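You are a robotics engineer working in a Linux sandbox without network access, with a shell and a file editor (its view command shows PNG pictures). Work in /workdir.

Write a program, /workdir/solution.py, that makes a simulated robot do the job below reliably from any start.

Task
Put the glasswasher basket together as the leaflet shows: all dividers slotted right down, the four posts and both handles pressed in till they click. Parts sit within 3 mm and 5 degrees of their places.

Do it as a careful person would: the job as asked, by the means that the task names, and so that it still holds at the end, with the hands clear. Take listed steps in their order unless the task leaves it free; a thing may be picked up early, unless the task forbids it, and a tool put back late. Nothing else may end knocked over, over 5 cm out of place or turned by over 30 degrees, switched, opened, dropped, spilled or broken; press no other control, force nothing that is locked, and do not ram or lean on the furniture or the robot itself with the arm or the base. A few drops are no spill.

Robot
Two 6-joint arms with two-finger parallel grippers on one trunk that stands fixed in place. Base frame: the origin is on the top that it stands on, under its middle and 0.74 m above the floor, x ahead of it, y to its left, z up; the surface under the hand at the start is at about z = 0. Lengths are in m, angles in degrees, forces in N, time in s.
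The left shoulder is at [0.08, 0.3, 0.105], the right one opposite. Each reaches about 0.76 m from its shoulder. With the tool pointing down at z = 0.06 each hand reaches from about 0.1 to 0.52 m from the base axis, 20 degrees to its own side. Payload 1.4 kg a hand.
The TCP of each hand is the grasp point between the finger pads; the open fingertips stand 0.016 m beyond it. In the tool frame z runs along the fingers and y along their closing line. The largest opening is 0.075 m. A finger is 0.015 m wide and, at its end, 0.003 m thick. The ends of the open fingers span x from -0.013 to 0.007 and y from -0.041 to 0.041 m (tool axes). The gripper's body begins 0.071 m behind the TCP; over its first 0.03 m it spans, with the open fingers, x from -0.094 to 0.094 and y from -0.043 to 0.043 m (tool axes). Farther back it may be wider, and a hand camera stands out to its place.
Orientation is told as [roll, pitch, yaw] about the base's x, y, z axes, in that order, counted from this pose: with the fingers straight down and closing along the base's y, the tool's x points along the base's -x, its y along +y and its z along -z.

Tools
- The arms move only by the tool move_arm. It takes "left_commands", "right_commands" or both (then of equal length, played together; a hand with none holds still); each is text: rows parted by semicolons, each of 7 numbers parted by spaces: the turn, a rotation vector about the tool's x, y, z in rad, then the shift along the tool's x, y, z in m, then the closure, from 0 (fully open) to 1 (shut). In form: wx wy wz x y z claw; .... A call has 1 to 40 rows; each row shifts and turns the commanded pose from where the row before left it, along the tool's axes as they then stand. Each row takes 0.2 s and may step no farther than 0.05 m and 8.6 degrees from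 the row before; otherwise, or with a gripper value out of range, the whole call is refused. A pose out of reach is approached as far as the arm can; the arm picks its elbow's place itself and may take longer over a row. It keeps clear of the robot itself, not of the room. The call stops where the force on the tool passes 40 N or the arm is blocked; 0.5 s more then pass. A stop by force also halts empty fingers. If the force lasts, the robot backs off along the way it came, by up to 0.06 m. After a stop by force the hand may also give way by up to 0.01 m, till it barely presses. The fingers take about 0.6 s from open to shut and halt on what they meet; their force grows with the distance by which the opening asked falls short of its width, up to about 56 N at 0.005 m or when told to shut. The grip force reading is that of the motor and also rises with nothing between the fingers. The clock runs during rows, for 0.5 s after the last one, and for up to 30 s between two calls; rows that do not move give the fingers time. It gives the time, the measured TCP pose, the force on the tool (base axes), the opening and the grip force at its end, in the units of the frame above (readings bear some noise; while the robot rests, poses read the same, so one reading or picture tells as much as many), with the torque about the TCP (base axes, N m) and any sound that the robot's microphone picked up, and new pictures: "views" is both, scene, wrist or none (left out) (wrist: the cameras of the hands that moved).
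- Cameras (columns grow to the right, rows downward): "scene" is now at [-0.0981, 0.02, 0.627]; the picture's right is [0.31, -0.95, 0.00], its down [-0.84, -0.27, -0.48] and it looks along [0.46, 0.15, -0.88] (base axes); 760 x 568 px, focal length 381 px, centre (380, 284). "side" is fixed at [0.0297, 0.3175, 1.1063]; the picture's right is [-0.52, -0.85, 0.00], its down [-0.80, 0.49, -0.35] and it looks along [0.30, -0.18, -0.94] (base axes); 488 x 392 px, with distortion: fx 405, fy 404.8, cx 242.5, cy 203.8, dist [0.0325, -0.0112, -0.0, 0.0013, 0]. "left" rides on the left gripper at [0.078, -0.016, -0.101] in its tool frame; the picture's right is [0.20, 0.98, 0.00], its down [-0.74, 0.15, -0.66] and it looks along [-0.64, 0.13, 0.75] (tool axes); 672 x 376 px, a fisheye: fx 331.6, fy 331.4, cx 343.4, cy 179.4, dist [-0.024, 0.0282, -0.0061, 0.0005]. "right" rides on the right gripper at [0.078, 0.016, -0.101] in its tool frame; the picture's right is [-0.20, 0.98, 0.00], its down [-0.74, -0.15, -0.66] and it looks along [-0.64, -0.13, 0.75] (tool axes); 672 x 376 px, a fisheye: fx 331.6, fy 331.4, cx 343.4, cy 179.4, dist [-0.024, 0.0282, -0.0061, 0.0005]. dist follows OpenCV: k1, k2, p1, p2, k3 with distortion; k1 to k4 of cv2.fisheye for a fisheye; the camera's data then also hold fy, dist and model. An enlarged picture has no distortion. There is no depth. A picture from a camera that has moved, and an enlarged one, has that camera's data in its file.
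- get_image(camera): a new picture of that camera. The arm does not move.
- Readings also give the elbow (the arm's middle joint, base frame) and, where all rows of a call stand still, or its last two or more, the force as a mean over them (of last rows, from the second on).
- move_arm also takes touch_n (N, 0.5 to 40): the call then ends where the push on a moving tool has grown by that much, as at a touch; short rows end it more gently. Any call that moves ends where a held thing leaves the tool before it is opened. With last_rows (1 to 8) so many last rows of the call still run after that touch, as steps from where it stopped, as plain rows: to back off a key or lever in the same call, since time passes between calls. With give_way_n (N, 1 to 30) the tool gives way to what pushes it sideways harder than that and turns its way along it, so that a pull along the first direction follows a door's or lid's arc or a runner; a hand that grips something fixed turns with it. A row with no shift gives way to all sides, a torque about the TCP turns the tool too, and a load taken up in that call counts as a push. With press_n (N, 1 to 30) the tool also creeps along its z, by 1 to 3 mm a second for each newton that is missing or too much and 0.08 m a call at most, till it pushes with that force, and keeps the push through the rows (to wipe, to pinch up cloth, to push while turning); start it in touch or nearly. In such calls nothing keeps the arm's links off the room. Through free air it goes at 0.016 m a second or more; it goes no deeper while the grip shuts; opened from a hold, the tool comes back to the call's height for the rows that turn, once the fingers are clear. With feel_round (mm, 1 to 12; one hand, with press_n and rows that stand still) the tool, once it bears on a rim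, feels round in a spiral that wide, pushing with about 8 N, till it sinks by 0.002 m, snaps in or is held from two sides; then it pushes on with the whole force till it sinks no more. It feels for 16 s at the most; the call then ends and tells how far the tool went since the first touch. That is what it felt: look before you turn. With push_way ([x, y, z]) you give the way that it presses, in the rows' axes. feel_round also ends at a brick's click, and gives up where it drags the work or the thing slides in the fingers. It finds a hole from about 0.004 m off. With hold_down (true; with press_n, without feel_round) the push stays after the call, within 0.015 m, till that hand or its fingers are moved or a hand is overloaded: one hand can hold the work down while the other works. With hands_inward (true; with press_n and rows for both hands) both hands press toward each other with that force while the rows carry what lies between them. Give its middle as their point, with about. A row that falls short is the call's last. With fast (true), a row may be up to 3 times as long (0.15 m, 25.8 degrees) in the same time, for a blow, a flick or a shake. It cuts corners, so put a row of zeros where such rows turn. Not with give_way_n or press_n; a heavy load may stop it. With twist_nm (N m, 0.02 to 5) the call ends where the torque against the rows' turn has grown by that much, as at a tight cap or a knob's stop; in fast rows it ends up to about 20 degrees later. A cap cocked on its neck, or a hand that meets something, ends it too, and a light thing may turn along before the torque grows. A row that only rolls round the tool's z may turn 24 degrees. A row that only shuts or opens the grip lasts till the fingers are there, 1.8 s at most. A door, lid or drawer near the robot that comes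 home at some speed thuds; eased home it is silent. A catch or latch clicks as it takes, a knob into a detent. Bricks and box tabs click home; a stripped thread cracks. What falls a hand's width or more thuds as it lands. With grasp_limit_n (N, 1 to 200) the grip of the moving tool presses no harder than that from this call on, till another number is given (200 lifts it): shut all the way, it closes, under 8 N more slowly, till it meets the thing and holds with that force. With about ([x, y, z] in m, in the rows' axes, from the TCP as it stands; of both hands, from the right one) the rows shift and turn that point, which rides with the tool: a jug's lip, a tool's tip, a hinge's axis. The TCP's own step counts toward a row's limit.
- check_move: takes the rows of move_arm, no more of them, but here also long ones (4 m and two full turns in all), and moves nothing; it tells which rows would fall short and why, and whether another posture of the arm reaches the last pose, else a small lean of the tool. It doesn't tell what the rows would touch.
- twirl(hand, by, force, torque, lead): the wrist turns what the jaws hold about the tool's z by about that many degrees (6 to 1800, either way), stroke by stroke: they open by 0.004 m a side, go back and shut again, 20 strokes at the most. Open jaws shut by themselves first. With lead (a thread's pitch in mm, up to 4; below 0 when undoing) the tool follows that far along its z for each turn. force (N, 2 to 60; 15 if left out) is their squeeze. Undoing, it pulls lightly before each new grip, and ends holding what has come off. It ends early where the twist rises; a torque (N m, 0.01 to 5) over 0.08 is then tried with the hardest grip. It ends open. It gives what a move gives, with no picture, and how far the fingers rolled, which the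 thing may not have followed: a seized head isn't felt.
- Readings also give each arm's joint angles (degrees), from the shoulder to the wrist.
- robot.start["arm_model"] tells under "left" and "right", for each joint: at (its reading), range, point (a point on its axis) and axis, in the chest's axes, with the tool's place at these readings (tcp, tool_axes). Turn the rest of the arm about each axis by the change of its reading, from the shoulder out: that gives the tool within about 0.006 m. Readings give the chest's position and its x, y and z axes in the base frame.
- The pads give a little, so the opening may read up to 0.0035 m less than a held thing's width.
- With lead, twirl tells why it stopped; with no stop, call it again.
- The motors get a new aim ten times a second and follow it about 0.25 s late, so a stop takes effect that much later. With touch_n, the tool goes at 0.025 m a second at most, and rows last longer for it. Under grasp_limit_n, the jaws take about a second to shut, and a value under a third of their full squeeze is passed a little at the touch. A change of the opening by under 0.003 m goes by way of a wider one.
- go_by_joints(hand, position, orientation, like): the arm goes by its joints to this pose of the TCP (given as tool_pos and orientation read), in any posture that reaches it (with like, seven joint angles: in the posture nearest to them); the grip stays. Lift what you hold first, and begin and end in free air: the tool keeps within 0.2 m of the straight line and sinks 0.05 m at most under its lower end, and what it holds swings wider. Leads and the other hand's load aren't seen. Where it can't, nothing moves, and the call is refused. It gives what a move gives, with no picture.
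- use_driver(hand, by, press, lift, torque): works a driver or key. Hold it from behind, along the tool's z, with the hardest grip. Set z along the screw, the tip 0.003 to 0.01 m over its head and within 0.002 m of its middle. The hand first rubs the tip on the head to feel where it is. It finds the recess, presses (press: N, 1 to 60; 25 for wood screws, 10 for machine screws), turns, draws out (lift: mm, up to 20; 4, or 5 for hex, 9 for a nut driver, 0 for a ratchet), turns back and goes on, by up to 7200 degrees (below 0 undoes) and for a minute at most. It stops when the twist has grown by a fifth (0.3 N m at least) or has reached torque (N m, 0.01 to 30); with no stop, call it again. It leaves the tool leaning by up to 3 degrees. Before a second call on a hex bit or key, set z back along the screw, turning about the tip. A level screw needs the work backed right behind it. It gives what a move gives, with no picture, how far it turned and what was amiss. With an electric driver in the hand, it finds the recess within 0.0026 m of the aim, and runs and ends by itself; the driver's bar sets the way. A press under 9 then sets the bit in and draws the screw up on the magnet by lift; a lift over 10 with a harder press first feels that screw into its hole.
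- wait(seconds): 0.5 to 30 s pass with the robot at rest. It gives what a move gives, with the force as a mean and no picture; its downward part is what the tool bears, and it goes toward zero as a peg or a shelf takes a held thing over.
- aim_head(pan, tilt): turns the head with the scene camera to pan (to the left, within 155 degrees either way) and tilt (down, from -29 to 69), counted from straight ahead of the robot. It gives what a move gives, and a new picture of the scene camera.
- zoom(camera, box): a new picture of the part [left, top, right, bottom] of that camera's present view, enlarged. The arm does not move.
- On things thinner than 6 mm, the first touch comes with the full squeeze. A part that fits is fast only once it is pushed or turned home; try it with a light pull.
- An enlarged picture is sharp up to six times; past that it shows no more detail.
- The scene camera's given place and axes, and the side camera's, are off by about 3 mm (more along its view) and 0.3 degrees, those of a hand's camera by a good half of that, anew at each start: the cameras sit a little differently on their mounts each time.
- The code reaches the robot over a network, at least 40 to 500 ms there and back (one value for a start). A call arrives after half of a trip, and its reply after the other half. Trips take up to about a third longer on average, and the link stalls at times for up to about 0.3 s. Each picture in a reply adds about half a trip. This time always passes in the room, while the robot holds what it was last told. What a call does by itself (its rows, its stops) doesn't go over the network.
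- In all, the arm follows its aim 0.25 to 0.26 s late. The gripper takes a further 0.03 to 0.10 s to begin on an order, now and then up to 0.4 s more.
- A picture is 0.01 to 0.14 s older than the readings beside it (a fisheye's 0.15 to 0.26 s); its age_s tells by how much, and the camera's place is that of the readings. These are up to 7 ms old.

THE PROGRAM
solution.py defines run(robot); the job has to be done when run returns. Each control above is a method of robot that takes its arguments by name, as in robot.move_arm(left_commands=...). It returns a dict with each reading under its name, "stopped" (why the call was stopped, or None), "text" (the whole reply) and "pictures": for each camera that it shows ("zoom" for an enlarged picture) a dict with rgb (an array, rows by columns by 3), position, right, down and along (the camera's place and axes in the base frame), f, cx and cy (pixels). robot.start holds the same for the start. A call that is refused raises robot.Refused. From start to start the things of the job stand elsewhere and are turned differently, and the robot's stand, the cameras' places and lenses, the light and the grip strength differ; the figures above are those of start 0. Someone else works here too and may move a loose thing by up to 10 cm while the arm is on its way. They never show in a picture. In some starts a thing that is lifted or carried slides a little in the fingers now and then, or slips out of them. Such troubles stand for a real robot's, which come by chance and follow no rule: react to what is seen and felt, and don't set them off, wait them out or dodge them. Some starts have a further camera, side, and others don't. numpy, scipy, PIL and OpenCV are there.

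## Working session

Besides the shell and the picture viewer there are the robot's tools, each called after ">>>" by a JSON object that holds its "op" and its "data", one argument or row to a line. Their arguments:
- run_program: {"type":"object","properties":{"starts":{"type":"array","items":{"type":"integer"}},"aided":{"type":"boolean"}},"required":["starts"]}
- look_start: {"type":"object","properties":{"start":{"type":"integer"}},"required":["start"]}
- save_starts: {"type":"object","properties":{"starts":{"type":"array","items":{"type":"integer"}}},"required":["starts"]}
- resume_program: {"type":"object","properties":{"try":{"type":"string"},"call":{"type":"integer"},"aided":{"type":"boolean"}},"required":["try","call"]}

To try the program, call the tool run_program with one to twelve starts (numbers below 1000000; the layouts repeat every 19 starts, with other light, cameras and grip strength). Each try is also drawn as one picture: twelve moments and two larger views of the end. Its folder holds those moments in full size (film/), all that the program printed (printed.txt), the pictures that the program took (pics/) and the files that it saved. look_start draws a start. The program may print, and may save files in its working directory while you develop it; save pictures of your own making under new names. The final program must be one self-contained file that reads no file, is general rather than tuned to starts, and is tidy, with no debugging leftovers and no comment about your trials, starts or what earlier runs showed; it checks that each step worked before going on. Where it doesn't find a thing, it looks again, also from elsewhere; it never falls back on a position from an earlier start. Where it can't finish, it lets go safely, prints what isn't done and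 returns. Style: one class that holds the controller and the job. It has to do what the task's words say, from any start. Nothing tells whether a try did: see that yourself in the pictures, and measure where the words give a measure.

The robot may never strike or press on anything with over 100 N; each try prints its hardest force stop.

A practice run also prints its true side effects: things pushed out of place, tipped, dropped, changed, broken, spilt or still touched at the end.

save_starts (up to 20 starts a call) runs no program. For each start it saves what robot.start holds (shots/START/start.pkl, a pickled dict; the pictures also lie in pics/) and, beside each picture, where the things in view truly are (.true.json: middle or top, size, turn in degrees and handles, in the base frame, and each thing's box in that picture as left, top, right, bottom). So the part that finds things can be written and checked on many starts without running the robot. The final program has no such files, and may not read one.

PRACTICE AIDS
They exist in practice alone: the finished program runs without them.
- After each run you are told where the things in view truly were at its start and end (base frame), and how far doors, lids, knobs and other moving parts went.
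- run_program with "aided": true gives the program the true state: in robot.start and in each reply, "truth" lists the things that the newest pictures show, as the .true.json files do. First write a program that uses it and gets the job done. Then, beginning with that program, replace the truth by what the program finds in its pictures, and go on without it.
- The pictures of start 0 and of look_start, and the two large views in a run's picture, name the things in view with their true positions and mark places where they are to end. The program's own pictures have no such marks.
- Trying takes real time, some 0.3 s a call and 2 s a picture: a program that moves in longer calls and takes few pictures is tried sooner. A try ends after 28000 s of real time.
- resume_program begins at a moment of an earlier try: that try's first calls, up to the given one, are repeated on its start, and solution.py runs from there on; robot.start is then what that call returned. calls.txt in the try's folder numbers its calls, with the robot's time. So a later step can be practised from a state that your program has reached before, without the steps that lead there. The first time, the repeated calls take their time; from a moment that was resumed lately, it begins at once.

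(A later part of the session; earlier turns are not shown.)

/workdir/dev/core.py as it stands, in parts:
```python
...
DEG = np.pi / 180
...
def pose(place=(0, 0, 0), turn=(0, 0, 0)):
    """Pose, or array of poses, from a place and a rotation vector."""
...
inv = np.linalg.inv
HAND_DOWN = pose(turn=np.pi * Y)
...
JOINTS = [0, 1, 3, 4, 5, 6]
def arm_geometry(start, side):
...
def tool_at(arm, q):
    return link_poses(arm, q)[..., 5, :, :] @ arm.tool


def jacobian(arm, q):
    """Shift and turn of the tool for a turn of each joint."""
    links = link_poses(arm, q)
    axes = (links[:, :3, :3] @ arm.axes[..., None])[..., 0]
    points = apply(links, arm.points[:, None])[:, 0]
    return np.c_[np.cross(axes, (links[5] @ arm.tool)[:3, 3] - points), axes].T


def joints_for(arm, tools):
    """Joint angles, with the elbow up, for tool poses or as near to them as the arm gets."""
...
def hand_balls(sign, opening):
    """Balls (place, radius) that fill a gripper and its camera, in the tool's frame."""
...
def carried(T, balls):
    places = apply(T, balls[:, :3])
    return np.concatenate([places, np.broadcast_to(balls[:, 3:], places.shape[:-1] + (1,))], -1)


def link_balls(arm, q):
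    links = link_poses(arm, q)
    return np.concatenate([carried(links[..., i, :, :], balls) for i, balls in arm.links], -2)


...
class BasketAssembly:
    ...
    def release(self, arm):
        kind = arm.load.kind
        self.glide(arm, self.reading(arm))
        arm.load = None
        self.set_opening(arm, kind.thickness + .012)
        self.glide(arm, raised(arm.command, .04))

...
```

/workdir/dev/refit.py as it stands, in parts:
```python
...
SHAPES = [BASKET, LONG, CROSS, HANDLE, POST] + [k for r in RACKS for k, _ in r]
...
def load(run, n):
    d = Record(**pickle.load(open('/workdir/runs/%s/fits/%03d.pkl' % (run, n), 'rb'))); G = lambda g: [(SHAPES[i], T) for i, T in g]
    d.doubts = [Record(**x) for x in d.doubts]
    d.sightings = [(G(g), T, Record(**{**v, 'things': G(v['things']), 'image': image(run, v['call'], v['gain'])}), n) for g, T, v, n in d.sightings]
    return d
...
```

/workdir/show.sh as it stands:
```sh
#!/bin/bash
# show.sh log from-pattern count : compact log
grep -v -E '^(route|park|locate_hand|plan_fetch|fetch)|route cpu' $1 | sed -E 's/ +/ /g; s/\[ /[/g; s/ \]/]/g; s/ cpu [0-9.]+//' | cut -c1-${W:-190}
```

```bash
cd /workdir; cat dev/refit.py; OMP_NUM_THREADS=1 python3 dev/refit.py 014_start37 55 57 2>&1 | tail -5; W=230 ./show.sh runs/014_start28/log.txt | grep -v '^ *File\|\^\^' | tail -40 | head -16
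```

```text
import sys, pickle, glob, json, os, functools
sys.path.insert(0, '/workdir/dev')
import core
from core import *
np.set_printoptions(precision=2, suppress=True, linewidth=200)
@functools.lru_cache(None)
def picmap(run):
    calls = [l.split() for l in open('/workdir/runs/%s/calls.txt' % run)]
    pics = sorted((f for f in glob.glob('/workdir/runs/%s/pics/*.png' % run) if not os.path.basename(f).startswith('000')), key=lambda f: int(os.path.basename(f).split('_')[0]))
    ns = [int(c[0]) for c in calls if c[-1] in ('zoom', 'aim_head', 'get_image')]
    return dict(zip(ns[::-1], pics[::-1]))
SHAPES = [BASKET, LONG, CROSS, HANDLE, POST] + [k for r in RACKS for k, _ in r]
def image(run, call, gain): return cv2.GaussianBlur(cv2.imread(picmap(run)[call])[:, :, ::-1].astype(np.float32) * gain, (0, 0), .8)
def load(run, n):
    d = Record(**pickle.load(open('/workdir/runs/%s/fits/%03d.pkl' % (run, n), 'rb'))); G = lambda g: [(SHAPES[i], T) for i, T in g]
    d.doubts = [Record(**x) for x in d.doubts]
    d.sightings = [(G(g), T, Record(**{**v, 'things': G(v['things']), 'image': image(run, v['call'], v['gain'])}), n) for g, T, v, n in d.sightings]
    return d
def overlay(view, m, T, scale=1.5):
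    im = cv2.resize(np.uint8(np.clip(view.image[:, :, ::-1], 0, 255)), None, fx=scale, fy=scale, interpolation=cv2.INTER_CUBIC)
    for u, f, e in zip(project(view, apply(T, m.points))[0], m.found, m.error):
        if np.abs(u).max() < 5000:
            cv2.circle(im, tuple(int(a) for a in ((u + .5) * scale - .5) * 16), 18, (0, 255, 0) if f and abs(e) < 1 else (0, 255, 255) if f else (255, 0, 255), -1, cv2.LINE_AA, 4)
    return im
if __name__ == '__main__':
    rows = []
    for a in sys.argv[1:]:
        if '_' in a: run = a; continue
        d = load(run, int(a)); r = solve(d.sightings, d.doubts, d.enough, d.tries); print(a, r.quality, d.quality, r.shares)
        rows += [overlay(s[2], m, T, 1) for s, m, T in zip(d.sightings, r.matches, r.places)]
    rows = [cv2.copyMakeBorder(cv2.resize(x, None, fx=672 / x.shape[1], fy=672 / x.shape[1]), 0, 700, 0, 2, 0)[:520] for x in rows]
    k = min(3, len(rows)); rows += [0 * rows[0]] * (-len(rows) % k)
    cv2.imwrite('/tmp/m.png', np.vstack([np.hstack(rows[i:i + k]) for i in range(0, len(rows), k)]))
55 0.6863974041332531 0.6863974041332531 [0.7  0.6  0.76]
57 0.6817813578428122 0.6817813578428122 [0.74 0.53 0.8 ]
 fit 151 post q=0.82 [0.95 0.76 0.82] [22, 103, 234] [0. -0.1 0.1 -0.2 -0.2 0.1] [0.1 0.1 -0.1 0.1 -0.2 0.]
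 hand [-0.74 -2.47 -0.92] [-10. 4.16 4.75]
 * align [[0.1, -1.1, 21.8]] [-0.3, -0.2, -0.1]
 #330 l t=507 n=14 p [196.1 378.4 140.6] lag [-1.19 3.42 -4.87] [0.38 -0.1 -0.23] F [-1.3, 1.9, 1.5] w 0.0183 q [-58. -52. 137. 65. 53. -44.] ["left hand out of reach, approached as far as the arm can: row 14 (row 14: the arm woul
 * TROUBLE the left arm fell short
recover #330
get_in_step #330 left
 #330 l t=507 n=6 p [196.1 378.4 140.6] lag [-0. 0. 60.] [0. -0. -0.] F [-1.3, 1.9, 1.5] w 0.0183 q [-58. -52. 137. 65. 53. -44.] ["left hand out of reach, approached as far as the arm can: row 14 (row 14: the arm would meet the r
Traceback (most recent call last):
```

View /tmp/m.png

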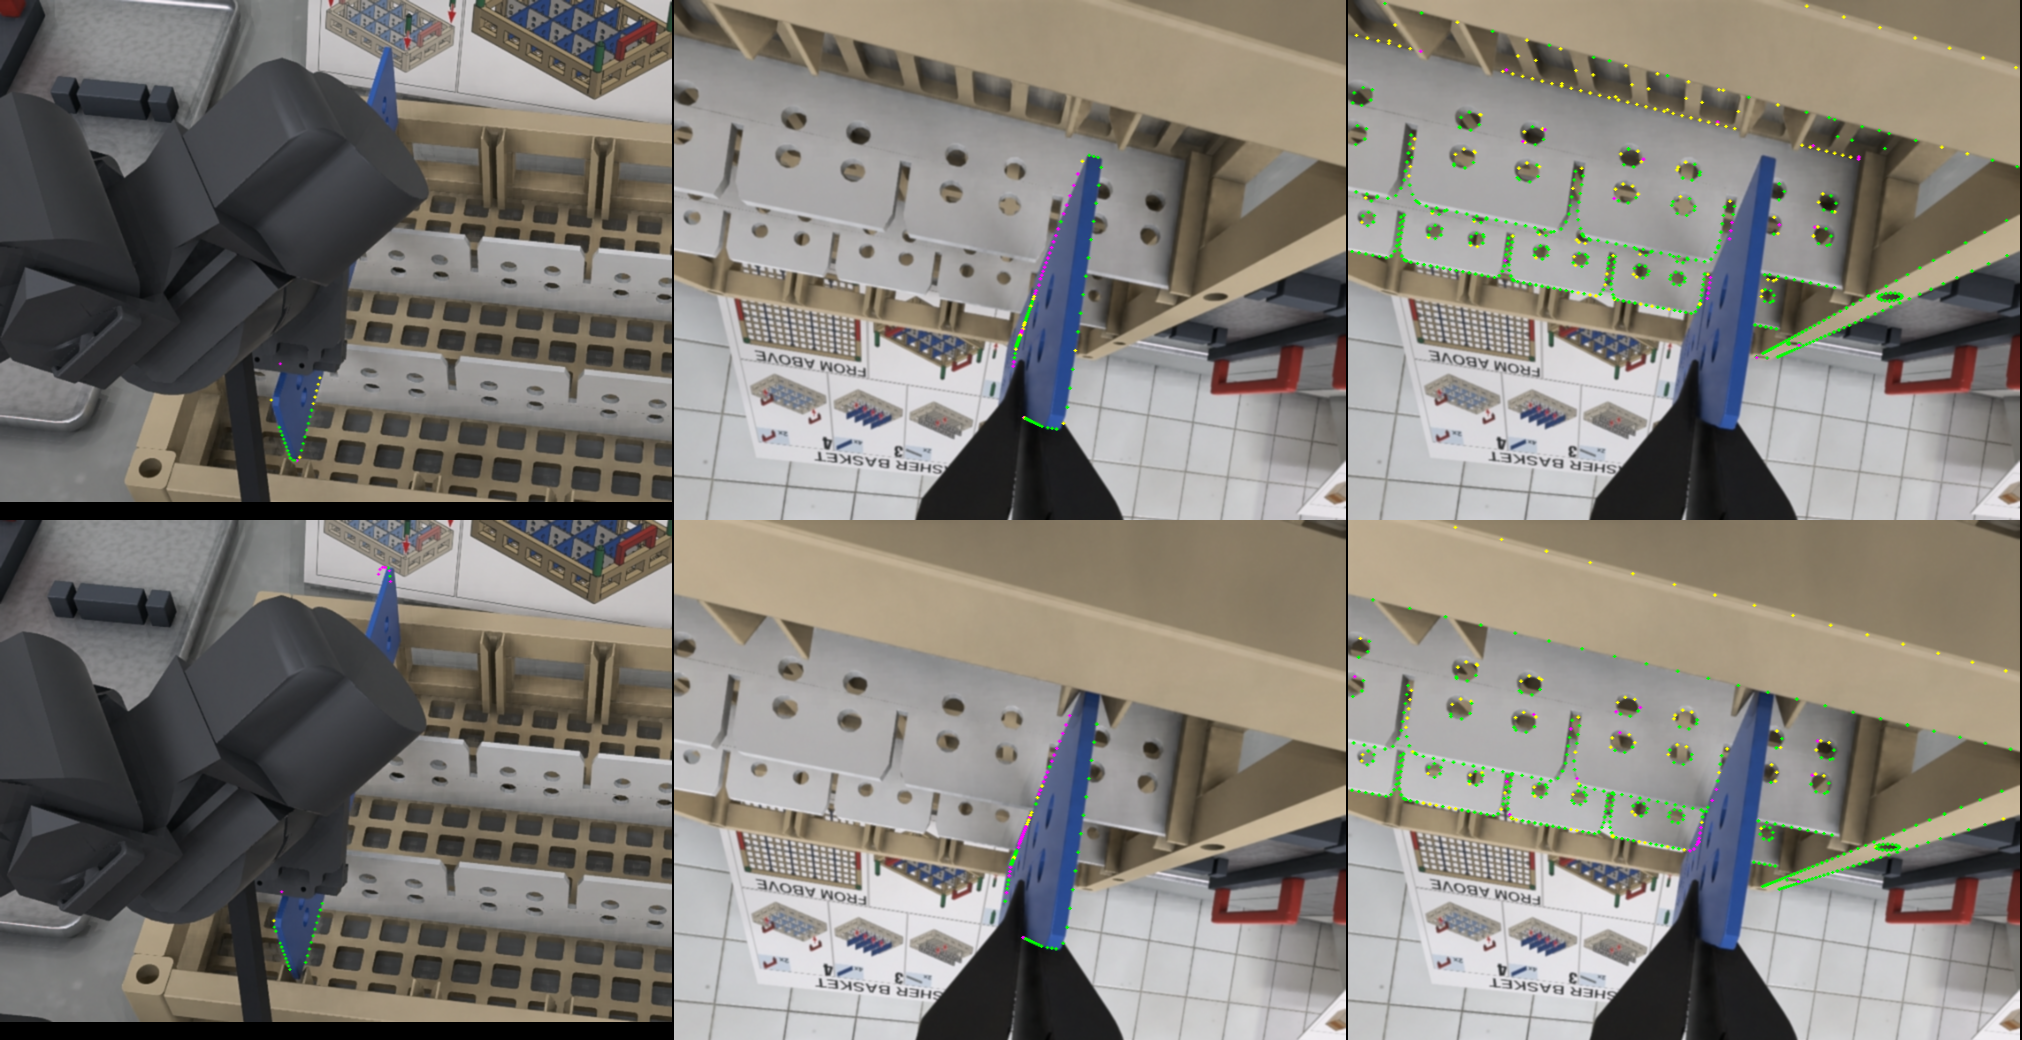

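```bash
cd /workdir; grep -h -o "out of reach.*" runs/01[34]*/log.txt | cut -c1-260 | sort | uniq -c; grep -B3 -A3 'fell short' runs/014_start24/log.txt | cut -c1-200
```

```text
      2 out of reach, approached as far as the arm can: row 14 (row 14: the arm would meet the robot's body; short by 0.004 m and 0.0 degrees)"]
      1 out of reach, approached as far as the arm can: row 2 (row 2: the arm would meet the robot's body; short by 0.01 m and 0.0 degrees)"]
   fit 117 handle q=0.80 [0.8] [417] [-0.1 -0.2 -0.3  0.5  0.3  0.6] cpu 0.03
  hand [-2.37 -1.58  1.72] [-2.98  4.39  3.87]
  #252 l t=369 n=3 p [225.5 404.2  82.3] lag [ 14.92   2.66 -18.06] [0.76 0.04 0.56] F [-2.0, 1.3, 1.0] w 0.0298 q [-61. -49. 154.  40.  46. -47.]  ["left hand out of reach, approached as far as the a
 * TROUBLE the left arm fell short
recover #252
get_in_step #252 left
  #254 l t=372 n=6 p [225.2 405.1 139.3] lag [ 0.3 -0.9  3. ] [-0.12 -0.2  -0.26] F [1.3, -2.1, -1.9] w 0.0298 q [-61. -48. 140.  52.  46. -47.]  
```

```bash
cd /workdir
cat > dev/s1.py <<'E'
import sys; sys.path.insert(0,'/workdir/dev')
from refit import *
import collections
S=collections.defaultdict(list)
for run in sorted(os.listdir('/workdir/runs')):
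    if not run.startswith('014'): continue
    for f in sorted(glob.glob('/workdir/runs/%s/fits/[0-9]*.pkl'%run)):
        d=pickle.load(open(f,'rb'))
        if len(d['sightings'])!=3: continue
        kind=SHAPES[d['sightings'][0][0][0][0]]
        D=[Record(**x) for x in d['doubts']]
        mv=[x.axes@pose(s[3:],s[:3])@inv(x.axes) for x,s in zip(D,d['state'])]
        tool=mv[0]@D[0].axes; T=d['places'][0]
        P=inv(tool)@T
        n=P[:3,1]*np.sign(P[1,1]); 
        first=D[1].sigma[1]>2*DEG
        S[kind.name,run].append((int(f[-7:-4]),first,n[0]/DEG,n[2]/DEG,-(P[:3,3]@n)*1e3,d['quality'],*(d['state'][1]*np.r_[[1/DEG]*3,[1e3]*3]), 'left' if 0 else 0))
for name in ('long divider','cross divider','handle'):
    print(name)
    for (k,run),v in S.items():
        if k!=name: continue
        v=np.array(v,float); f=v[v[:,1]>0]
        print(' ',run[9:],len(v),'med',np.median(v[:,2:5],0),'sd',v[:,2:5].std(0),'first max pitch,x,z',np.abs(f[:,[7,9,11]]).max(0))
E
OMP_NUM_THREADS=1 python3 dev/s1.py
```

```text
long divider
  19 11 med [-0.26 -0.5   0.54] sd [0.05 0.06 0.23] first max pitch,x,z [0.17 4.11 3.69]
  20 13 med [-0.1  -0.53  1.19] sd [0.04 0.05 0.21] first max pitch,x,z [0.04 0.23 2.2 ]
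  21 14 med [-0.31 -0.58  2.58] sd [0.04 0.06 0.17] first max pitch,x,z [0.48 0.3  3.25]
  23 14 med [-0.34 -0.41  0.84] sd [0.07 0.05 0.15] first max pitch,x,z [0.11 1.46 2.57]
  24 14 med [-0.08 -0.54  0.97] sd [0.08 0.06 0.19] first max pitch,x,z [0.25 0.7  2.8 ]
  25 13 med [-0.21 -0.27  1.14] sd [0.08 0.05 0.15] first max pitch,x,z [0.21 0.61 2.05]
  26 14 med [-0.12 -0.38  1.13] sd [0.09 0.07 0.14] first max pitch,x,z [0.24 1.09 2.61]
  28 12 med [-0.36 -0.6   0.08] sd [0.03 0.12 0.14] first max pitch,x,z [0.39 1.08 0.75]
  29 14 med [-0.41 -0.42 -1.29] sd [0.06 0.06 0.17] first max pitch,x,z [0.59 1.19 1.67]
  34 13 med [-0.4  -0.78 -1.13] sd [0.04 0.09 0.13] first max pitch,x,z [0.95 4.04 2.14]
  35 12 med [0.17 0.06 0.57] sd [0.09 0.13 0.21] first max pitch,x,z [0.42 1.42 1.88]
  37 14 med [-0.18 -0.47  1.  ] sd [0.04 0.04 0.17] first max pitch,x,z [0.05 0.89 1.82]
cross divider
  19 25 med [-0.31 -0.62  0.45] sd [0.43 0.64 0.54] first max pitch,x,z [1.46 2.88 3.97]
  20 25 med [-0.08  0.55  2.09] sd [0.37 0.81 0.28] first max pitch,x,z [1.46 1.17 1.38]
  21 26 med [-0.03  0.5   2.68] sd [0.66 1.76 0.34] first max pitch,x,z [1.46 1.17 1.91]
  23 52 med [ 0.07  0.68 -0.75] sd [0.51 1.38 0.7 ] first max pitch,x,z [1.13 2.85 3.61]
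  24 25 med [-0.02  0.13  1.09] sd [0.36 1.88 0.28] first max pitch,x,z [1.14 1.41 0.68]
  25 24 med [0.2  0.95 0.72] sd [0.26 0.76 0.44] first max pitch,x,z [0.8  1.66 3.45]
  26 27 med [ 0.09  0.86 -0.04] sd [0.13 0.48 0.3 ] first max pitch,x,z [1.03 1.11 1.53]
  28 29 med [-0.36 -0.58 -0.38] sd [0.35 0.88 0.47] first max pitch,x,z [3.02 1.85 5.14]
  29 34 med [-0.23 -0.72  0.51] sd [0.41 1.75 0.93] first max pitch,x,z [2.28 3.1  6.52]
  34 27 med [-0.07  0.68  2.53] sd [0.56 1.41 0.26] first max pitch,x,z [1.42 0.93 2.17]
  35 27 med [-0.09 -0.91  0.5 ] sd [0.37 0.71 0.42] first max pitch,x,z [0.85 1.66 3.63]
  37 27 med [ 0.7  -0.57 -0.33] sd [0.78 0.41 0.64] first max pitch,x,z [8.02 2.24 1.66]
handle
  19 7 med [-0.2  -0.01  0.79] sd [0.26 0.31 0.22] first max pitch,x,z [0.68 1.46 2.27]
  20 8 med [-0.05  0.65  0.83] sd [0.08 0.73 0.18] first max pitch,x,z [0.22 1.4  0.83]
  21 9 med [-0.15 -0.01  2.16] sd [0.07 0.17 0.38] first max pitch,x,z [0.29 1.66 0.84]
  23 8 med [-0.23  0.18  0.8 ] sd [0.27 0.13 0.32] first max pitch,x,z [0.79 2.52 2.27]
  24 6 med [-0.07 -0.2   0.69] sd [0.1  0.17 0.38] first max pitch,x,z [0.42 1.11 0.6 ]
  25 10 med [-0.07 -0.1   0.85] sd [0.22 0.36 0.37] first max pitch,x,z [0.58 1.81 0.99]
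  26 10 med [-0.03 -0.95  1.05] sd [0.33 0.81 0.65] first max pitch,x,z [0.51 0.51 2.07]
  28 8 med [-0.16  0.53 -0.15] sd [0.1  0.28 0.2 ] first max pitch,x,z [0.59 2.18 0.56]
  29 9 med [ 0.52  0.72 -1.88] sd [0.52 0.42 0.21] first max pitch,x,z [0.03 1.33 0.68]
  34 8 med [ 0.35  0.68 -1.82] sd [0.55 0.2  0.52] first max pitch,x,z [0.44 1.1  1.11]
  35 20 med [-0.14 -0.1   0.35] sd [0.43 0.35 0.45] first max pitch,x,z [2.18 2.41 2.65]
```

```bash
cd /workdir; cat > dev/s2.py <<'E'
import sys; sys.path.insert(0,'/workdir/dev')
from refit import *
start=pickle.load(open('/workdir/shots/0/start.pkl','rb'))
arms={s:arm_geometry(start,s) for s in('left','right')}
rows=[]
for run in sorted(os.listdir('/workdir/runs')):
    if run[:3] not in('013','014') or not os.path.exists('/workdir/runs/%s/moves.pkl'%run): continue
    for n,h,want,st in pickle.load(open('/workdir/runs/%s/moves.pkl'%run,'rb')):
        a=arms[h]; q=joints_for(a,want); 
        if 'body' in st['text']: q=np.radians(st[h+'_joint angles'])[JOINTS]
        hb=carried(tool_at(a,q),hand_balls(a.sign,st[h+'_gripper_width'])); lb=link_balls(a,q)
        g=cdist(hb[:,:3],lb[:7,:3])-hb[:,3:]-lb[:7,3]; i,j=np.unravel_index(g.argmin(),g.shape)
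        rows.append((g.min(),run,n,i,j,'body' in st['text'],np.round(q/DEG),hb[i]*1e3))
rows.sort(key=lambda r:r[0]); last=None
for r in rows[:150]:
    if r[5] or (r[1],r[2]//12)!=last: print('%.1f'%(r[0]*1e3),*r[1:])
    last=(r[1],r[2]//12)
print(arms['left'].points, arms['left'].links[0])
E
OMP_NUM_THREADS=1 python3 dev/s2.py | head -40
```

```text
-17.1 014_start23 269 85 1 False [-18. -33. 140.  46.  82. -13.] [ 126.54 -326.7   136.97   18.  ]
-15.1 014_start28 330 85 1 True [-58. -52. 137.  65.  53. -44.] [ 57.36 353.57 154.42  18.  ]
-15.1 014_start28 330 85 1 True [-58. -52. 137.  65.  53. -44.] [ 57.36 353.57 154.42  18.  ]
-11.8 014_start23 273 85 1 False [-16. -29. 144.  36.  82. -11.] [ 141.83 -326.43  109.19   18.  ]
-7.5 014_start19 123 85 1 False [ -0. -39. 152.  27.  92.   2.] [145.59 282.47  86.21  18.  ]
-6.8 014_start19 118 85 1 False [  0. -39. 148.  31.  92.   2.] [148.8  281.87 104.15  18.  ]
-5.7 014_start28 327 85 1 False [-60. -51. 134.  67.  52. -46.] [ 56.25 356.93 163.75  18.  ]
-5.3 014_start24 248 85 1 False [-64. -49. 153.  45.  43. -51.] [ 77.38 384.49  77.5   18.  ]
-5.2 014_start20 173 85 1 False [ -7. -28. 138.  44.  89.  -6.] [ 145.44 -307.9   136.02   18.  ]
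-4.9 014_start24 246 85 1 False [-65. -49. 148.  48.  42. -51.] [ 80.09 389.88  99.79  18.  ]
-4.5 014_start19 115 85 1 False [ -0. -40. 144.  36.  92.   2.] [148.64 282.42 124.23  18.  ]
-3.8 014_start20 174 85 1 False [ -7. -28. 139.  43.  89.  -6.] [ 147.99 -307.28  133.71   18.  ]
-3.7 014_start23 274 85 1 False [-16. -30. 138.  44.  82. -11.] [ 141.83 -326.4   139.18   18.  ]
-3.1 014_start19 119 85 1 False [  0. -38. 153.  25.  92.   2.] [148.8  281.87  81.66  18.  ]
-2.7 014_start23 267 85 1 False [-18. -33. 135.  50.  80. -12.] [ 129.97 -326.13  156.67   18.  ]
-2.7 014_start28 324 85 1 False [-59. -51. 133.  67.  52. -45.] [ 57.19 354.58 168.95  18.  ]
-1.5 014_start24 249 85 1 False [-64. -49. 152.  44.  44. -50.] [ 78.93 388.83  78.75  18.  ]
-0.2 014_start24 252 85 1 True [-61. -49. 154.  40.  46. -47.] [ 85.15 388.06  76.64  18.  ]
1.5 014_start19 112 85 1 False [ -0. -40. 140.  39.  92.   2.] [148.64 282.43 140.83  18.  ]
3.1 014_start20 176 85 1 False [ -7. -23. 142.  34.  89.  -6.] [ 160.66 -307.81  107.48   18.  ]
3.7 014_start28 321 85 1 False [-67. -49. 130.  72.  46. -52.] [ 54.74 359.1  174.5   18.  ]
3.9 014_start20 100 85 1 False [-41. -34. 144.  40.  66. -33.] [ 111.48 -386.51  109.96   18.  ]
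4.2 014_start23 177 85 1 False [ -1. -20. 137.  44.  90.   3.] [ 155.25 -279.9   130.43   18.  ]
4.9 014_start24 258 85 1 False [-56. -51. 153.  32.  45. -36.] [110.54 386.65  85.65  18.  ]
6.0 014_start23 176 85 1 False [ -1. -21. 137.  44.  90.   3.] [ 156.   -280.04  133.88   18.  ]
6.0 014_start35 98 85 1 False [ 56. -40. 144.  66.  51. -72.] [ 153.18 -265.84  106.43   18.  ]
6.4 014_start20 171 85 1 False [ -8. -29. 134.  48.  87.  -8.] [ 144.93 -311.45  157.93   18.  ]
6.4 014_start20 101 85 1 False [-41. -33. 143.  39.  67. -33.] [ 114.56 -387.57  111.42   18.  ]
6.9 014_start21 103 85 1 False [ -3. -32. 144.  30.  90.  -4.] [ 164.57 -299.14  110.05   18.  ]
7.0 014_start35 99 85 1 False [ 56. -40. 144.  65.  51. -72.] [ 153.76 -263.88  106.16   18.  ]
7.2 014_start21 102 85 1 False [ -3. -31. 144.  30.  90.  -5.] [ 164.98 -299.82  108.2    18.  ]
7.7 014_start24 100 85 1 False [-38. -33. 143.  36.  69. -25.] [ 130.71 -377.74  111.97   18.  ]
7.7 014_start35 106 85 1 False [ 60. -39. 144.  62.  51. -67.] [ 149.84 -252.27  107.68   18.  ]
8.4 014_start20 102 85 1 False [-40. -33. 143.  39.  68. -32.] [ 116.17 -388.79  112.31   18.  ]
9.1 014_start19 109 85 1 False [ -1. -39. 137.  42.  91.   2.] [149.16 283.01 154.93  18.  ]
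9.1 014_start35 101 85 1 False [ 56. -40. 144.  65.  51. -72.] [ 155.72 -263.06  106.87   18.  ]
9.3 014_start23 171 85 1 False [ -1. -23. 133.  53.  89.   2.] [ 143.92 -280.    160.64   18.  ]
9.3 014_start20 103 85 1 False [-40. -33. 143.  39.  68. -32.] [ 117.25 -389.21  113.24   18.  ]
9.4 014_start20 178 85 1 False [ -7. -25. 136.  42.  89.  -6.] [ 160.7  -307.82  137.49   18.  ]
9.6 014_start24 101 85 1 False [-37. -32. 143.  35.  69. -25.] [ 133.16 -378.1   112.09   18.  ]Exception ignored on flushing sys.stdout:
BrokenPipeError: [Errno 32] Broken pipe
```

```bash
cd /workdir; t(){ W=170 ./show.sh runs/014_start$1/log.txt | grep -v -E 'basket q=0.[6-9]|^ hand|fit .* q=0.[7-9]' | sed -E 's/ w 0\.[0-9]+//; s/ t=[0-9]+//' | grep -B$2 -m$3 TROUBLE | tail -$2; }; echo 23; t 23 24 1; echo 25; t 25 30 1;  echo 34; t 34 30 1
```

```text
23
 * align [[3.6, -1.4, 69.5], [3.6, -0.8, 71.8]] [-0.5, -0.5, 0.1]
 #189 r n=13 p [291.7 -54.3 131.4] lag [-1. 2.53 3.49] [1.27 -0.71 0.01] F [2.0, 2.6, 1.3] q [47. 7. 96. 63. 101. 49.] 
 fit 90 cross q=0.63 [0.44 0.58 0.84] [43, 66, 583] [0. -0. -0. -0.1 -0. -0.1] [-0. -0.3 0. -0.3 -0.1 -0.1]
 * align [[1.5, -2.1, 70.4], [1.5, -0.8, 71.6]] [-0.3, -0.3, 0.3]
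 #192 r n=16 p [290.5 -53.4 118.5] lag [-0.47 2.43 2.42] [1.28 -0.87 0.08] F [1.7, 2.7, 0.9] q [47. 7. 99. 60. 101. 49.] 
 fit 92 cross q=0.65 [0.45 0.62 0.81] [33, 65, 565] [0. 0.1 0.1 -0.4 -0.3 0.5] [-0. -0.2 -0.1 0.1 -0.2 -0.1]
 * align [[0.5, -1.2, 57.5], [0.5, -0.6, 57.9]] [-0.1, -0.1, 0.1]
slot_down #194 right [-101.4 0. 6.]
 #195 r n=4 p [290.1 -54.2 103.] lag [-0.03 3.28 0.25] [1.29 -0.77 -0.02] F [2.1, 2.6, 2.3] q [47. 6. 102. 56. 101. 49.] 
 fit 94 cross q=0.67 [0.62 0.61 0.76] [26, 59, 535] [0. 0. -0. 0. -0.3 -0.7] [0. -0. -0. -0.1 0.3 -0.1]
 * align [[0.4, -2.6, 41.8], [0.4, -1.4, 42.8]] [-0.1, -0.2, 0.3]
 #198 r n=9 p [289.9 -54.8 99.4] lag [0.1 5.5 -18.43] [0.24 0.47 -0.14] F [0.7, 0.9, 12.5] q [47. 5. 105. 54. 101. 49.] 
 * shove 0.0388
 #199 r n=4 p [289.8 -54.7 98.9] lag [0.24 5.44 -17.91] [0.24 0.47 -0.24] F [-0.6, 0.3, 10.7] q [47. 5. 105. 53. 101. 49.] 
 * shove 0.0383
 #200 r n=4 p [290.4 -54.2 91.4] lag [-0.32 4.98 -10.39] [0.6 0.24 -0.22] F [0.2, 0.7, 6.2] q [47. 6. 106. 52. 101. 49.] 
 * shove 0.0308
 #201 r n=8 p [290.7 -54.3 90.5] lag [-0.58 5.13 -9.47] [0.61 0.23 -0.31] F [1.1, 0.6, 4.7] q [47. 6. 106. 52. 101. 49.] 
 * shove 0.0299
 #202 r n=8 p [290.7 -54.3 89.1] lag [-0.55 5.17 -8.05] [0.63 0.43 -0.21] F [-1.0, -0.4, 2.9] q [47. 6. 106. 52. 101. 49.] 
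 * align [[2.4, -2.4, 26.4], [2.4, -1.6, 31.9]] [0.3, -1.3, 0.2]
 * align [[2.1, -2.4, 26.8], [2.1, -1.6, 31.8]] [0.2, -1.2, 0.2]
 * align [[1.9, -2.5, 26.9], [1.8, -1.8, 31.7]] [0.1, -1.1, 0.2]
 * TROUBLE the cross divider sticks
25
 #328 r n=0 p [520.2 -284. 77.] lag [2.31 -1.08 0.08] [-0.02 -0.27 0.48] F [-0.8, 1.0, 0.1] q [8. 10. 123. -10. 111. 12.] 
 #329 r n=4 p [520.1 -284.3 99.1] lag [2.43 -0.81 8.] [0.17 -1.25 0.37] F [0.2, 1.0, -3.3] q [8. 8. 119. -3. 111. 12.] 
install #329 right 
 #330 r n=37 p [432. 188.1 178.2] lag [-1.9 1.91 -8.5] [-0.08 0.94 0.39] F [0.7, -0.6, 1.7] q [47. 43. 50. 32. 62. -21.] 
enter #330 right [-174. 131.5 56.]
 #333 r n=11 p [427.7 193.9 150.1] lag [-2.5 1.02 8.72] [1.41 -0.55 0.43] F [4.7, 4.1, 1.6] q [47. 44. 55. 27. 61. -19.] 
 * align [[-2.4, -1.9, 15.5]] [0.0, 1.2, -0.4]
 #336 r n=13 p [426.3 195.8 151.] lag [-2.93 0.06 13.4] [1.7 -1.13 0.64] F [4.4, 4.6, 1.7] q [47. 43. 56. 26. 60. -18.] 
 * align [[0.3, 0.7, 16.4]] [0.5, 0.6, -0.2]
 #339 r n=16 p [424.6 195.5 149.5] lag [-1.4 -0.58 4.54] [0.59 -0.45 0.49] F [4.4, 4.3, 2.2] q [47. 41. 61. 21. 60. -18.] 
 * align [[1.9, 1.3, 15.0]] [-0.1, -1.1, 0.1]
 #342 r n=17 p [426. 196. 149.2] lag [-1.75 -1.54 4.89] [0.47 -0.78 0.2] F [6.3, 5.6, 2.5] q [47. 43. 58. 23. 60. -18.] 
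 * align [[1.7, 0.9, 14.4]] [0.2, -0.2, 0.3]
 #345 r n=17 p [423.8 194.3 149.8] lag [0.78 -1.03 4.3] [0.3 -0.85 -0.05] F [4.3, 4.4, 1.5] q [47. 42. 60. 23. 60. -18.] 
 * align [[-0.5, 2.4, 15.2]] [0.2, -0.1, 0.3]
 #348 r n=17 p [425.6 195.6 149.8] lag [0.73 -2.1 4.32] [0.18 -1.03 -0.3] F [5.0, 5.0, 2.0] q [47. 42. 59. 23. 60. -18.] 
 * align [[1.1, 1.6, 15.7]] [0.3, -0.3, 0.3]
 #351 r n=17 p [427.3 195.7 147.5] lag [-0.09 -2.88 6.64] [0.61 -1.21 -0.08] F [4.3, 4.2, 1.1] q [47. 43. 58. 24. 60. -18.] 
 * align [[0.5, -0.9, 13.0]] [-0.1, 0.4, -0.1]
 #354 r n=17 p [426.3 192.8 149.5] lag [0.26 -0.77 4.65] [0.51 -0.83 0.05] F [4.0, 3.8, 2.4] q [47. 42. 60. 23. 60. -18.] 
 * align [[-1.2, 0.4, 15.3]] [-0.3, -0.1, -0.2]
 #357 r n=17 p [427.3 194. 147.8] lag [0.12 -1.01 6.36] [0.39 -0.48 0.16] F [4.6, 4.1, 1.0] q [47. 42. 60. 23. 60. -18.] 
 * align [[0.5, -0.6, 13.0]] [-0.3, -0.1, -0.1]
 #360 r n=17 p [426.9 194.2 149.5] lag [0.34 -1.48 4.68] [0.6 -0.64 0.06] F [4.6, 3.7, 1.8] q [47. 43. 58. 24. 60. -19.] 
 * align [[0.2, 0.7, 14.8]] [0.0, 0.2, 0.1]
 #363 r n=17 p [427.6 193.9 149.3] lag [0.16 -1.59 4.89] [0.74 -0.73 0.02] F [4.1, 5.2, 2.2] q [47. 43. 58. 24. 60. -19.] 
 * align [[0.1, 0.5, 14.6]] [0.0, 0.3, 0.1]
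 #366 r n=17 p [428.1 192.6 148.6] lag [-0.05 -0.75 5.6] [0.52 -0.42 -0.] F [3.9, 4.2, 1.0] q [47. 42. 60. 22. 60. -19.] 
 * align [[-0.4, -0.3, 14.0]] [-0.1, -0.1, 0.0]
 * TROUBLE the post does not go in
34
 #323 r n=0 p [538.9 -290.9 71.5] lag [-0.62 -0.99 -2.6] [-0.09 0.37 0.44] F [-0.4, 0.7, 1.4] q [7. 15. 117. -6. 110. 12.] 
 #324 r n=4 p [538.4 -291.6 88.] lag [-0.13 -0.27 10.87] [0.03 -0.79 0.22] F [-0.5, -0.1, -2.8] q [7. 14. 114. -1. 110. 12.] 
install #324 right 
 #325 r n=35 p [445.5 151.2 175.2] lag [-0.19 1.59 -9.79] [-0.73 -0.06 -0.01] F [-0.7, 0.3, 1.1] q [43. 38. 59. 30. 61. -21.] 
enter #325 right [174. -131.5 56.]
 #328 r n=13 p [445.1 161.2 148.] lag [-2.07 1.36 5.79] [0.96 -0.8 0.1] F [3.0, 3.4, 0.8] q [44. 40. 60. 27. 61. -20.] 
 * align [[-2.4, -2.4, 19.3]] [0.2, 1.4, -0.2]
 #331 r n=15 p [443.4 162.3 144.9] lag [-2.82 1.3 10.62] [1.28 -1.05 0.3] F [4.8, 4.5, 0.6] q [44. 40. 63. 24. 61. -19.] 
 * align [[-0.2, -0.2, 15.7]] [0.2, 0.4, -0.2]
 #334 r n=18 p [443.2 162.9 142.2] lag [-3.16 0.42 3.57] [0.96 -0.75 0.35] F [4.8, 4.5, 1.5] q [44. 39. 65. 22. 61. -19.] 
 * align [[0.9, -0.9, 13.2]] [-0.1, 0.1, -0.1]
 #337 r n=19 p [442.7 162.8 142.3] lag [-3.39 -0.1 3.47] [0.76 -0.4 0.18] F [5.5, 3.2, 2.3] q [44. 39. 65. 22. 61. -19.] 
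 * align [[0.8, -0.6, 13.4]] [-0.4, 0.0, 0.1]
 #340 r n=19 p [442.2 163. 142.9] lag [-3.09 -0.9 2.89] [0.49 -0.26 0.21] F [4.2, 2.9, 2.5] q [44. 39. 66. 21. 60. -19.] 
 * align [[1.2, -0.0, 14.1]] [-0.3, -0.3, -0.0]
 #343 r n=19 p [442.8 162.4 143.8] lag [-3.53 -1.03 2.01] [0.21 -0. 0.12] F [4.4, 4.1, 1.4] q [44. 39. 66. 22. 60. -19.] 
 * align [[1.2, 0.6, 14.8]] [-0.3, -0.3, 0.0]
 #346 r n=19 p [440.7 160.7 144.3] lag [-0.84 -0.09 1.53] [0.66 -0.43 0.09] F [3.1, 3.4, 1.0] q [44. 39. 65. 23. 60. -19.] 
 * align [[-2.3, 2.6, 15.6]] [0.3, 0.8, 0.0]
 #349 r n=19 p [443.9 161.8 143.2] lag [-2.1 -0.64 2.62] [0.3 -0.16 0.02] F [4.3, 3.5, 1.2] q [44. 39. 65. 22. 60. -19.] 
 * align [[1.3, 0.3, 14.4]] [-0.4, -0.1, 0.0]
 #352 r n=19 p [444.6 161.6 143.4] lag [-2.38 -1.43 2.44] [0.2 -0.06 0.02] F [3.4, 4.3, 1.5] q [44. 39. 65. 22. 60. -19.] 
 * align [[1.2, 0.3, 14.2]] [-0.1, -0.1, -0.0]
 #355 r n=19 p [443.6 161.1 144.4] lag [-1.33 -1.83 1.43] [0.33 -0.17 0.13] F [4.7, 4.4, 1.5] q [44. 39. 65. 23. 60. -19.] 
 * align [[-0.3, 0.8, 15.2]] [0.1, 0.4, -0.2]
 #358 r n=19 p [444.2 160.6 143.1] lag [-1.54 -1.63 2.71] [0.21 -0.18 0.09] F [5.2, 4.5, 1.4] q [43. 39. 65. 22. 60. -19.] 
 * align [[0.1, -0.1, 14.0]] [-0.1, -0.1, -0.0]
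 #361 r n=19 p [443.3 160.2 144.4] lag [-0.6 -1.26 1.4] [0.4 -0.34 0.03] F [3.3, 3.6, 1.8] q [43. 39. 65. 23. 60. -19.] 
 * align [[-1.4, 0.5, 15.6]] [0.0, 0.5, 0.0]
 * TROUBLE the post does not go in
```

```bash
cd /workdir; t(){ W=170 ./show.sh runs/014_start$1/log.txt | grep -v -E 'basket q=0.[6-9]|^ hand|fit .* q=0.[6-9]' | sed -E 's/ w 0\.[0-9]+//; s/ t=[0-9]+//; s/ n=[0-9]+//' ; }; echo 23; t 23 | awk '/TROUBLE/{n++} n>=1' | grep -E 'align|shove|TROUBLE|plan' | head -24;  echo 35; t 35 | grep -B22 -m1 TROUBLE; t 35 | grep 'plan' | sed -n 7,8p;  t 35 | awk '/TROUBLE/{n++} n>=1' | grep -E 'align|shove|TROUBLE|plan|snap' | head -14
```

```text
23
 * TROUBLE the cross divider sticks
 * align [[2.5, -3.7, 74.8], [2.4, -5.2, 66.1]] [-1.9, 2.0, -0.3]
 * align [[-0.7, -0.4, 69.9], [-0.7, 0.7, 70.5]] [-0.6, -0.2, 0.3]
 * align [[-1.0, -1.3, 57.3], [-1.0, -0.2, 59.8]] [-0.3, -0.6, 0.2]
 * align [[0.9, -3.1, 41.4], [0.9, -1.4, 46.7]] [0.1, -1.2, 0.4]
 * shove 0.0379
 * shove 0.0372
 * shove 0.0367
 * shove 0.0362
 * align [[1.4, -2.8, 33.5], [1.3, -1.5, 40.3]] [0.6, -1.6, 0.3]
 * align [[1.4, -2.8, 33.7], [1.3, -1.4, 40.5]] [0.6, -1.6, 0.3]
 * align [[1.3, -2.8, 33.9], [1.2, -1.4, 40.6]] [0.6, -1.6, 0.3]
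 * TROUBLE the cross divider sticks
 * align [[-3.0, 0.5, 76.0], [-3.1, 0.4, 71.0]] [-0.4, 1.2, -0.0]
 * align [[0.1, 1.6, 71.1], [0.0, 1.3, 69.4]] [0.1, 0.4, -0.1]
 * align [[-0.7, -0.8, 57.0], [-0.7, -0.5, 57.0]] [0.2, -0.0, 0.1]
 * align [[-0.3, -0.7, 42.0], [-0.3, -1.0, 42.6]] [0.3, -0.1, -0.1]
 * align [[1.2, -2.2, -2.0], [1.2, -2.3, 1.3]] [-1.4, -0.8, -0.0]
 * align inspect cross divider [[0.0, 0.6, 0.5], [0.0, 0.4, 0.4]] 0.734
 plan right (0,53,30) cost 4.2 [273.22 -350.16 3.98] to [33.8 0. 6.]
 * align [[-0.8, -1.4, 68.6], [-0.8, -0.8, 65.2]] [-1.7, 0.8, 0.1]
 * align [[-0.5, -0.7, 72.7], [-0.5, -0.2, 72.4]] [-0.0, 0.1, 0.1]
 * align [[-0.3, -0.0, 57.9], [-0.3, 0.2, 58.4]] [0.2, -0.1, 0.0]
 * align [[-0.7, -0.4, 40.7], [-0.7, -0.4, 40.9]] [0.5, -0.0, 0.0]
35
 * align [[-4.9, 0.1, 24.2], [-4.9, -0.9, 22.0]] [0.9, 1.1, -0.6]
 #300 l p [177.6 64. 149.3] lag [0.95 -3.74 1.18] [-1.39 -0.25 -0.02] F [-0.6, -1.3, 1.8] q [76. -49. 149. 17. 114. 12.] 
 * align [[0.1, 1.3, 21.4], [0.1, 2.2, 21.3]] [0.0, 0.1, 0.5]
 #303 l p [176.3 62.3 150.1] lag [1.37 -2.5 0.05] [-0.89 -0.14 0.02] F [0.1, -1.1, 1.7] q [77. -49. 150. 16. 114. 12.] 
 * align [[1.6, -0.4, 22.2], [1.6, 0.2, 23.2]] [-0.2, -0.5, 0.3]
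 #306 l p [175.7 62.2 136.] lag [1.72 -1.8 -0.57] [-0.78 -0.12 -0.07] F [0.3, 0.3, 1.1] q [77. -49. 153. 14. 114. 12.] 
 * align [[1.0, -0.3, 7.5], [1.0, 0.1, 8.0]] [-0.2, -0.2, 0.2]
press_home #308 left [177. -0. 56.]
 #309 l p [176.3 62.6 128.9] lag [1.13 -2.2 -1.22] [-0.68 -0.09 -0.18] F [-1.3, 1.1, 2.0] q [77. -49. 154. 12. 114. 12.] 
 #310 l p [176.2 62.8 128.5] lag [1.25 -2.4 -4.81] [-0.47 -0.02 -0.2] F [-1.9, 1.6, 3.8] q [77. -49. 155. 12. 114. 12.] 
 #311 l p [176.2 61.6 128.] lag [1.27 -1.2 -8.3] [0.19 0.13 -0.17] F [-2.2, 1.3, 5.5] q [77. -50. 155. 10. 114. 12.] 
 #312 l p [176.9 60.6 127.] lag [0.58 -0.2 -11.29] [0.82 0.33 -0.23] F [-2.8, 2.3, 6.4] q [77. -50. 156. 9. 114. 12.] 
 #313 l p [177.3 58.5 126.1] lag [0.2 1.9 -14.38] [1.52 0.61 -0.38] F [-2.1, 2.6, 7.9] q [77. -50. 157. 7. 114. 12.] 
 #314 l p [178.6 57.2 125.5] lag [-1.08 3.2 -17.77] [2.25 0.85 -0.55] F [-2.9, 3.0, 6.9] q [77. -49. 158. 6. 114. 12.] 
 #315 l p [179.2 55.7 125.2] lag [-1.67 4.69 -21.46] [3.03 1.06 -0.63] F [-4.2, 3.2, 9.3] q [77. -49. 158. 4. 114. 12.] 
 #316 l p [179.7 54.8 125.2] lag [-2.15 5.59 -25.46] [3.7 1.25 -0.79] F [-4.6, 3.4, 7.5] q [77. -49. 159. 3. 115. 12.] 
 #317 l p [180.4 53.3 125.] lag [-2.83 7.09 -29.25] [4.53 1.43 -0.88] F [-4.3, 4.6, 8.0] q [77. -49. 160. 1. 115. 12.] 
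 #318 l p [180.5 51.3 125.] lag [-2.92 9.09 -33.24] [5.31 1.67 -0.85] F [-3.1, 4.8, 10.6] q [77. -49. 160. -0. 115. 12.] 
 #319 l p [182.3 48.5 124.8] lag [-4.7 11.89 -37.03] [6.41 2.19 -1.03] F [-3.2, 4.5, 10.0] q [77. -49. 161. -3. 115. 12.] 
 #320 l p [182.5 47.3 124.5] lag [-4.88 13.09 -40.72] [7.13 2.5 -0.98] F [-3.2, 4.2, 11.0] q [77. -48. 162. -5. 115. 12.] 
 #321 l p [183.1 45.2 124.5] lag [-5.47 15.19 -44.71] [7.92 2.78 -1.05] F [-3.1, 5.1, 11.2] q [77. -48. 162. -7. 115. 12.] 
 #322 l p [183.4 44.4 124.3] lag [-5.75 15.99 -48.5] [8.68 2.97 -1.13] F [-3.8, 4.6, 12.8] q [77. -48. 163. -8. 115. 12.] 
 * TROUBLE the handle does not snap in
 plan left (0,63,50) cost 4.2 [615.03 447.18 5.54] to [-177. 0. 56.]
 plan left (-56,63,63) cost 14.1 [751.96 345.2 5.48] to [177. 0. 56.]
 * TROUBLE the handle does not snap in
 * align [[-4.4, 0.4, 27.0], [-4.4, 0.4, 25.6]] [0.4, 0.8, -0.0]
 * align [[0.3, 0.3, 20.0], [0.3, 0.9, 20.5]] [-0.1, -0.2, 0.3]
 * align [[0.3, -0.3, 7.1], [0.3, -0.2, 7.1]] [-0.4, 0.0, 0.0]
 * TROUBLE the handle does not snap in
 * align [[-2.1, 1.6, 25.6], [-2.2, 1.3, 24.1]] [0.0, 0.7, -0.2]
 * align [[1.5, -1.0, 14.3], [1.4, -1.5, 16.4]] [-0.2, -1.1, -0.2]
 * align [[-0.6, -0.3, 14.4], [-0.6, -1.0, 15.6]] [-0.2, -0.6, -0.4]
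 * align [[-0.8, -0.1, 15.7], [-0.9, 0.2, 14.5]] [0.2, 0.6, 0.2]
 * align [[-0.1, -0.2, 12.4], [-0.1, 0.2, 11.4]] [-0.1, 0.5, 0.2]
 #373 l p [201.4 14.3 128.] lag [-0.03 1.37 -11.76] [0.76 0.16 0.05] F [-1.9, 0.6, 5.5] q [76. -32. 152. -7. 119. 14.] ['heard: snap']
 * align inspect handle [[0.3, -0.3, -0.4], [0.3, -0.3, -0.1]] 0.932
 plan left (0,76,50) cost 8.0 [287.81 -261.46 6.02] to [-174. -131.5 56.]
 * align [[-1.7, -1.6, 30.9]] [-0.3, 0.3, -0.1]
```

```bash
cd /workdir; cat > dev/s3.py <<'E'
import sys; sys.path.insert(0,'/workdir/dev')
from refit import *
start=pickle.load(open('/workdir/shots/0/start.pkl','rb'))
arms={s:arm_geometry(start,s) for s in('left','right')}
for run in ('014_start35','014_start23','014_start20'):
  for side in arms:
    A=[];B=[]
    for n,h,want,st in pickle.load(open('/workdir/runs/%s/moves.pkl'%run,'rb')):
        if h!=side or 'reach' in st['text'] or st['stopped']: continue
        a=arms[h]; M=pose(st[h+'_tool_pos'],Rotation.from_euler('xyz',st[h+'_orientation'],degrees=True).as_rotvec())@HAND_DOWN
        qc=joints_for(a,want); q=joints_for(a,M)
        A.append(qc-q); B.append(-jacobian(a,q).T@np.r_[st[h+'_force'],st[h+'_wrist_torque']])
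    A=np.array(A);B=np.array(B)
    K=[np.polyfit(A[:,j],B[:,j],1) for j in range(6)]
    print(run,side,'K',np.array(K)[:,0],'off',np.array(K)[:,1],'res',np.array([np.std(B[:,j]-np.polyval(K[j],A[:,j])) for j in range(6)]),'\n   dq 10/90% deg',np.percentile(A,10,axis=0)/DEG,np.percentile(A,90,axis=0)/DEG)
E
OMP_NUM_THREADS=1 python3 dev/s3.py; cat dev/exp1.py; ls runs/014_start23/fits | grep state | tr '\n' ' '; python3 -c "
import json;d=json.load(open('shots/0/pics/000_scene.true.json'));print(str(d)[:900])"
```

```text
014_start35 left K [ 9.72 23.8  54.62 -5.69  4.84  1.78] off [-0.08  0.2   0.25  0.09  0.03  0.01] res [0.34 0.8  0.75 0.67 0.16 0.08] 
   dq 10/90% deg [-0.58 -0.74 -1.07 -1.87 -0.93 -0.58] [0.31 1.51 1.74 0.72 0.49 0.34]
014_start35 right K [ -4.51  -8.97  50.33 -21.35  -0.27   2.16] off [ 0.11  0.18  0.25  0.07 -0.03  0.01] res [0.27 0.41 0.54 0.43 0.15 0.08] 
   dq 10/90% deg [-0.14 -0.75 -0.62 -1.26 -0.31 -0.54] [0.7  0.7  0.88 0.64 0.71 0.62]
014_start23 left K [ 11.1   13.85  35.49 -10.9   -1.48   0.19] off [-0.11  0.18  0.25  0.07  0.04 -0.01] res [0.38 0.54 0.68 0.52 0.12 0.08] 
   dq 10/90% deg [-0.11 -0.8  -0.75 -1.41 -0.42 -0.21] [0.45 1.08 1.12 0.38 0.72 0.66]
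014_start23 right K [  1.63  25.15  68.01 -11.06  -0.17   4.81] off [-0.03  0.42 -0.28  0.    0.01 -0.03] res [0.23 0.72 0.55 0.52 0.12 0.07] 
   dq 10/90% deg [-0.29 -1.31 -0.35 -1.68 -0.56 -0.47] [0.4  0.46 1.44 0.54 0.61 0.48]
014_start20 left K [ 33.81  -2.77  54.62 -18.35  -6.01   4.6 ] off [-0.08  0.2   0.58  0.14  0.02 -0.  ] res [0.46 0.55 0.58 0.47 0.15 0.09] 
   dq 10/90% deg [-0.42 -0.95 -0.93 -1.49 -0.46 -0.57] [0.51 0.88 0.73 0.55 0.66 0.55]
014_start20 right K [  8.76  -1.37  55.38 -22.52  -1.78   3.08] off [ 0.04  0.26 -0.13 -0.09 -0.01  0.01] res [0.33 0.69 0.63 0.59 0.14 0.09] 
   dq 10/90% deg [-0.71 -1.06 -0.53 -1.68 -0.75 -0.69] [0.1  1.   1.79 0.07 0.57 0.21]
def run(robot):
    job = restore(robot, '010_start3', 276)
    def f():
        s = job; arm = s.arms[0]; local = flat(177, 0, 56, 90)
        s.level_camera(s.find_basket())
        T = inv(s.basket) @ s.loads()[0][1]
        local = min(local @ HANDLE.turns, key=lambda L: np.abs(L - T).max())
        def look(n):
            seen = inv(s.basket @ local) @ s.sight_load(arm, 1, 2)
            ends = np.array(HANDLE.pins); s.note('align', n, apply(seen, ends) - ends, s.basket[:3, 3])
        for off, force in ((flat(2, 1.5), 4), (flat(-1.5, -2, 0, .8), 4), (flat(0, 2.5), 11)):
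            s.align(arm, local @ off); look(100)
            down = (-Z @ s.tool(arm)[:3, :3]).tolist()
            s.play(arm, [], rest=2, press_n=force, push_way=down, feel_round=4); arm.command = s.reading(arm)
            look(101)
            if 'snap' in s.state['text']: break
            s.glide(arm, raised(arm.command, .03), step=.005)
        s.release(arm)
    guarded(job, f)
state0020.pkl state0031.pkl state0057.pkl state0070.pkl state0096.pkl state0109.pkl state0132.pkl state0144.pkl state0167.pkl state0180.pkl state0208.pkl state0211.pkl state0236.pkl state0242.pkl state0265.pkl state0275.pkl state0301.pkl state0314.pkl state0340.pkl state0350.pkl state0370.pkl state0384.pkl state0402.pkl state0417.pkl state0433.pkl state0446.pkl state0465.pkl state0478.pkl state0493.pkl state0506.pkl {'time_s': 0.0, 'things': [{'name': 'glasswasher basket', 'centre': [0.302, 0.203, 0.036], 'size': [0.37, 0.285, 0.072], 'yaw': -87.0, 'tilt': 0, 'foot_top_z': [0.0, 0.072], 'box': [252, 151, 465, 332]}, {'name': 'long divider', 'centre': [0.386, 0.543, 0.034], 'size': [0.334, 0.004, 0.06], 'yaw': 10.0, 'tilt': 0, 'foot_top_z': [0.004, 0.064], 'box': [181, 194, 201, 234]}, {'name': 'long divider', 'centre': [0.395, 0.494, 0.034], 'size': [0.334, 0.004, 0.06], 'yaw': 10.0, 'tilt': 0, 'foot_top_z': [0.004, 0.064], 'box': [261, 107, 267, 134]}, {'name': 'cross divider', 'centre': [0.318, -0.073, 0.034], 'size': [0.004, 0.246, 0.06], 'yaw': -94.0, 'tilt': 0, 'foot_top_z': [0.004, 0.064], 'box': [478, 208, 519, 330]}, {'name': 'cross divider', 'centre': [0.315, -0.118, 0.034], 'size': [0.004, 0.246, 0.06], 'yaw': -94.0, 'tilt': 0, 'foot_top_z': [0.004, 0.064], 'box': [503, 215, 543, 339]}, {'
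```

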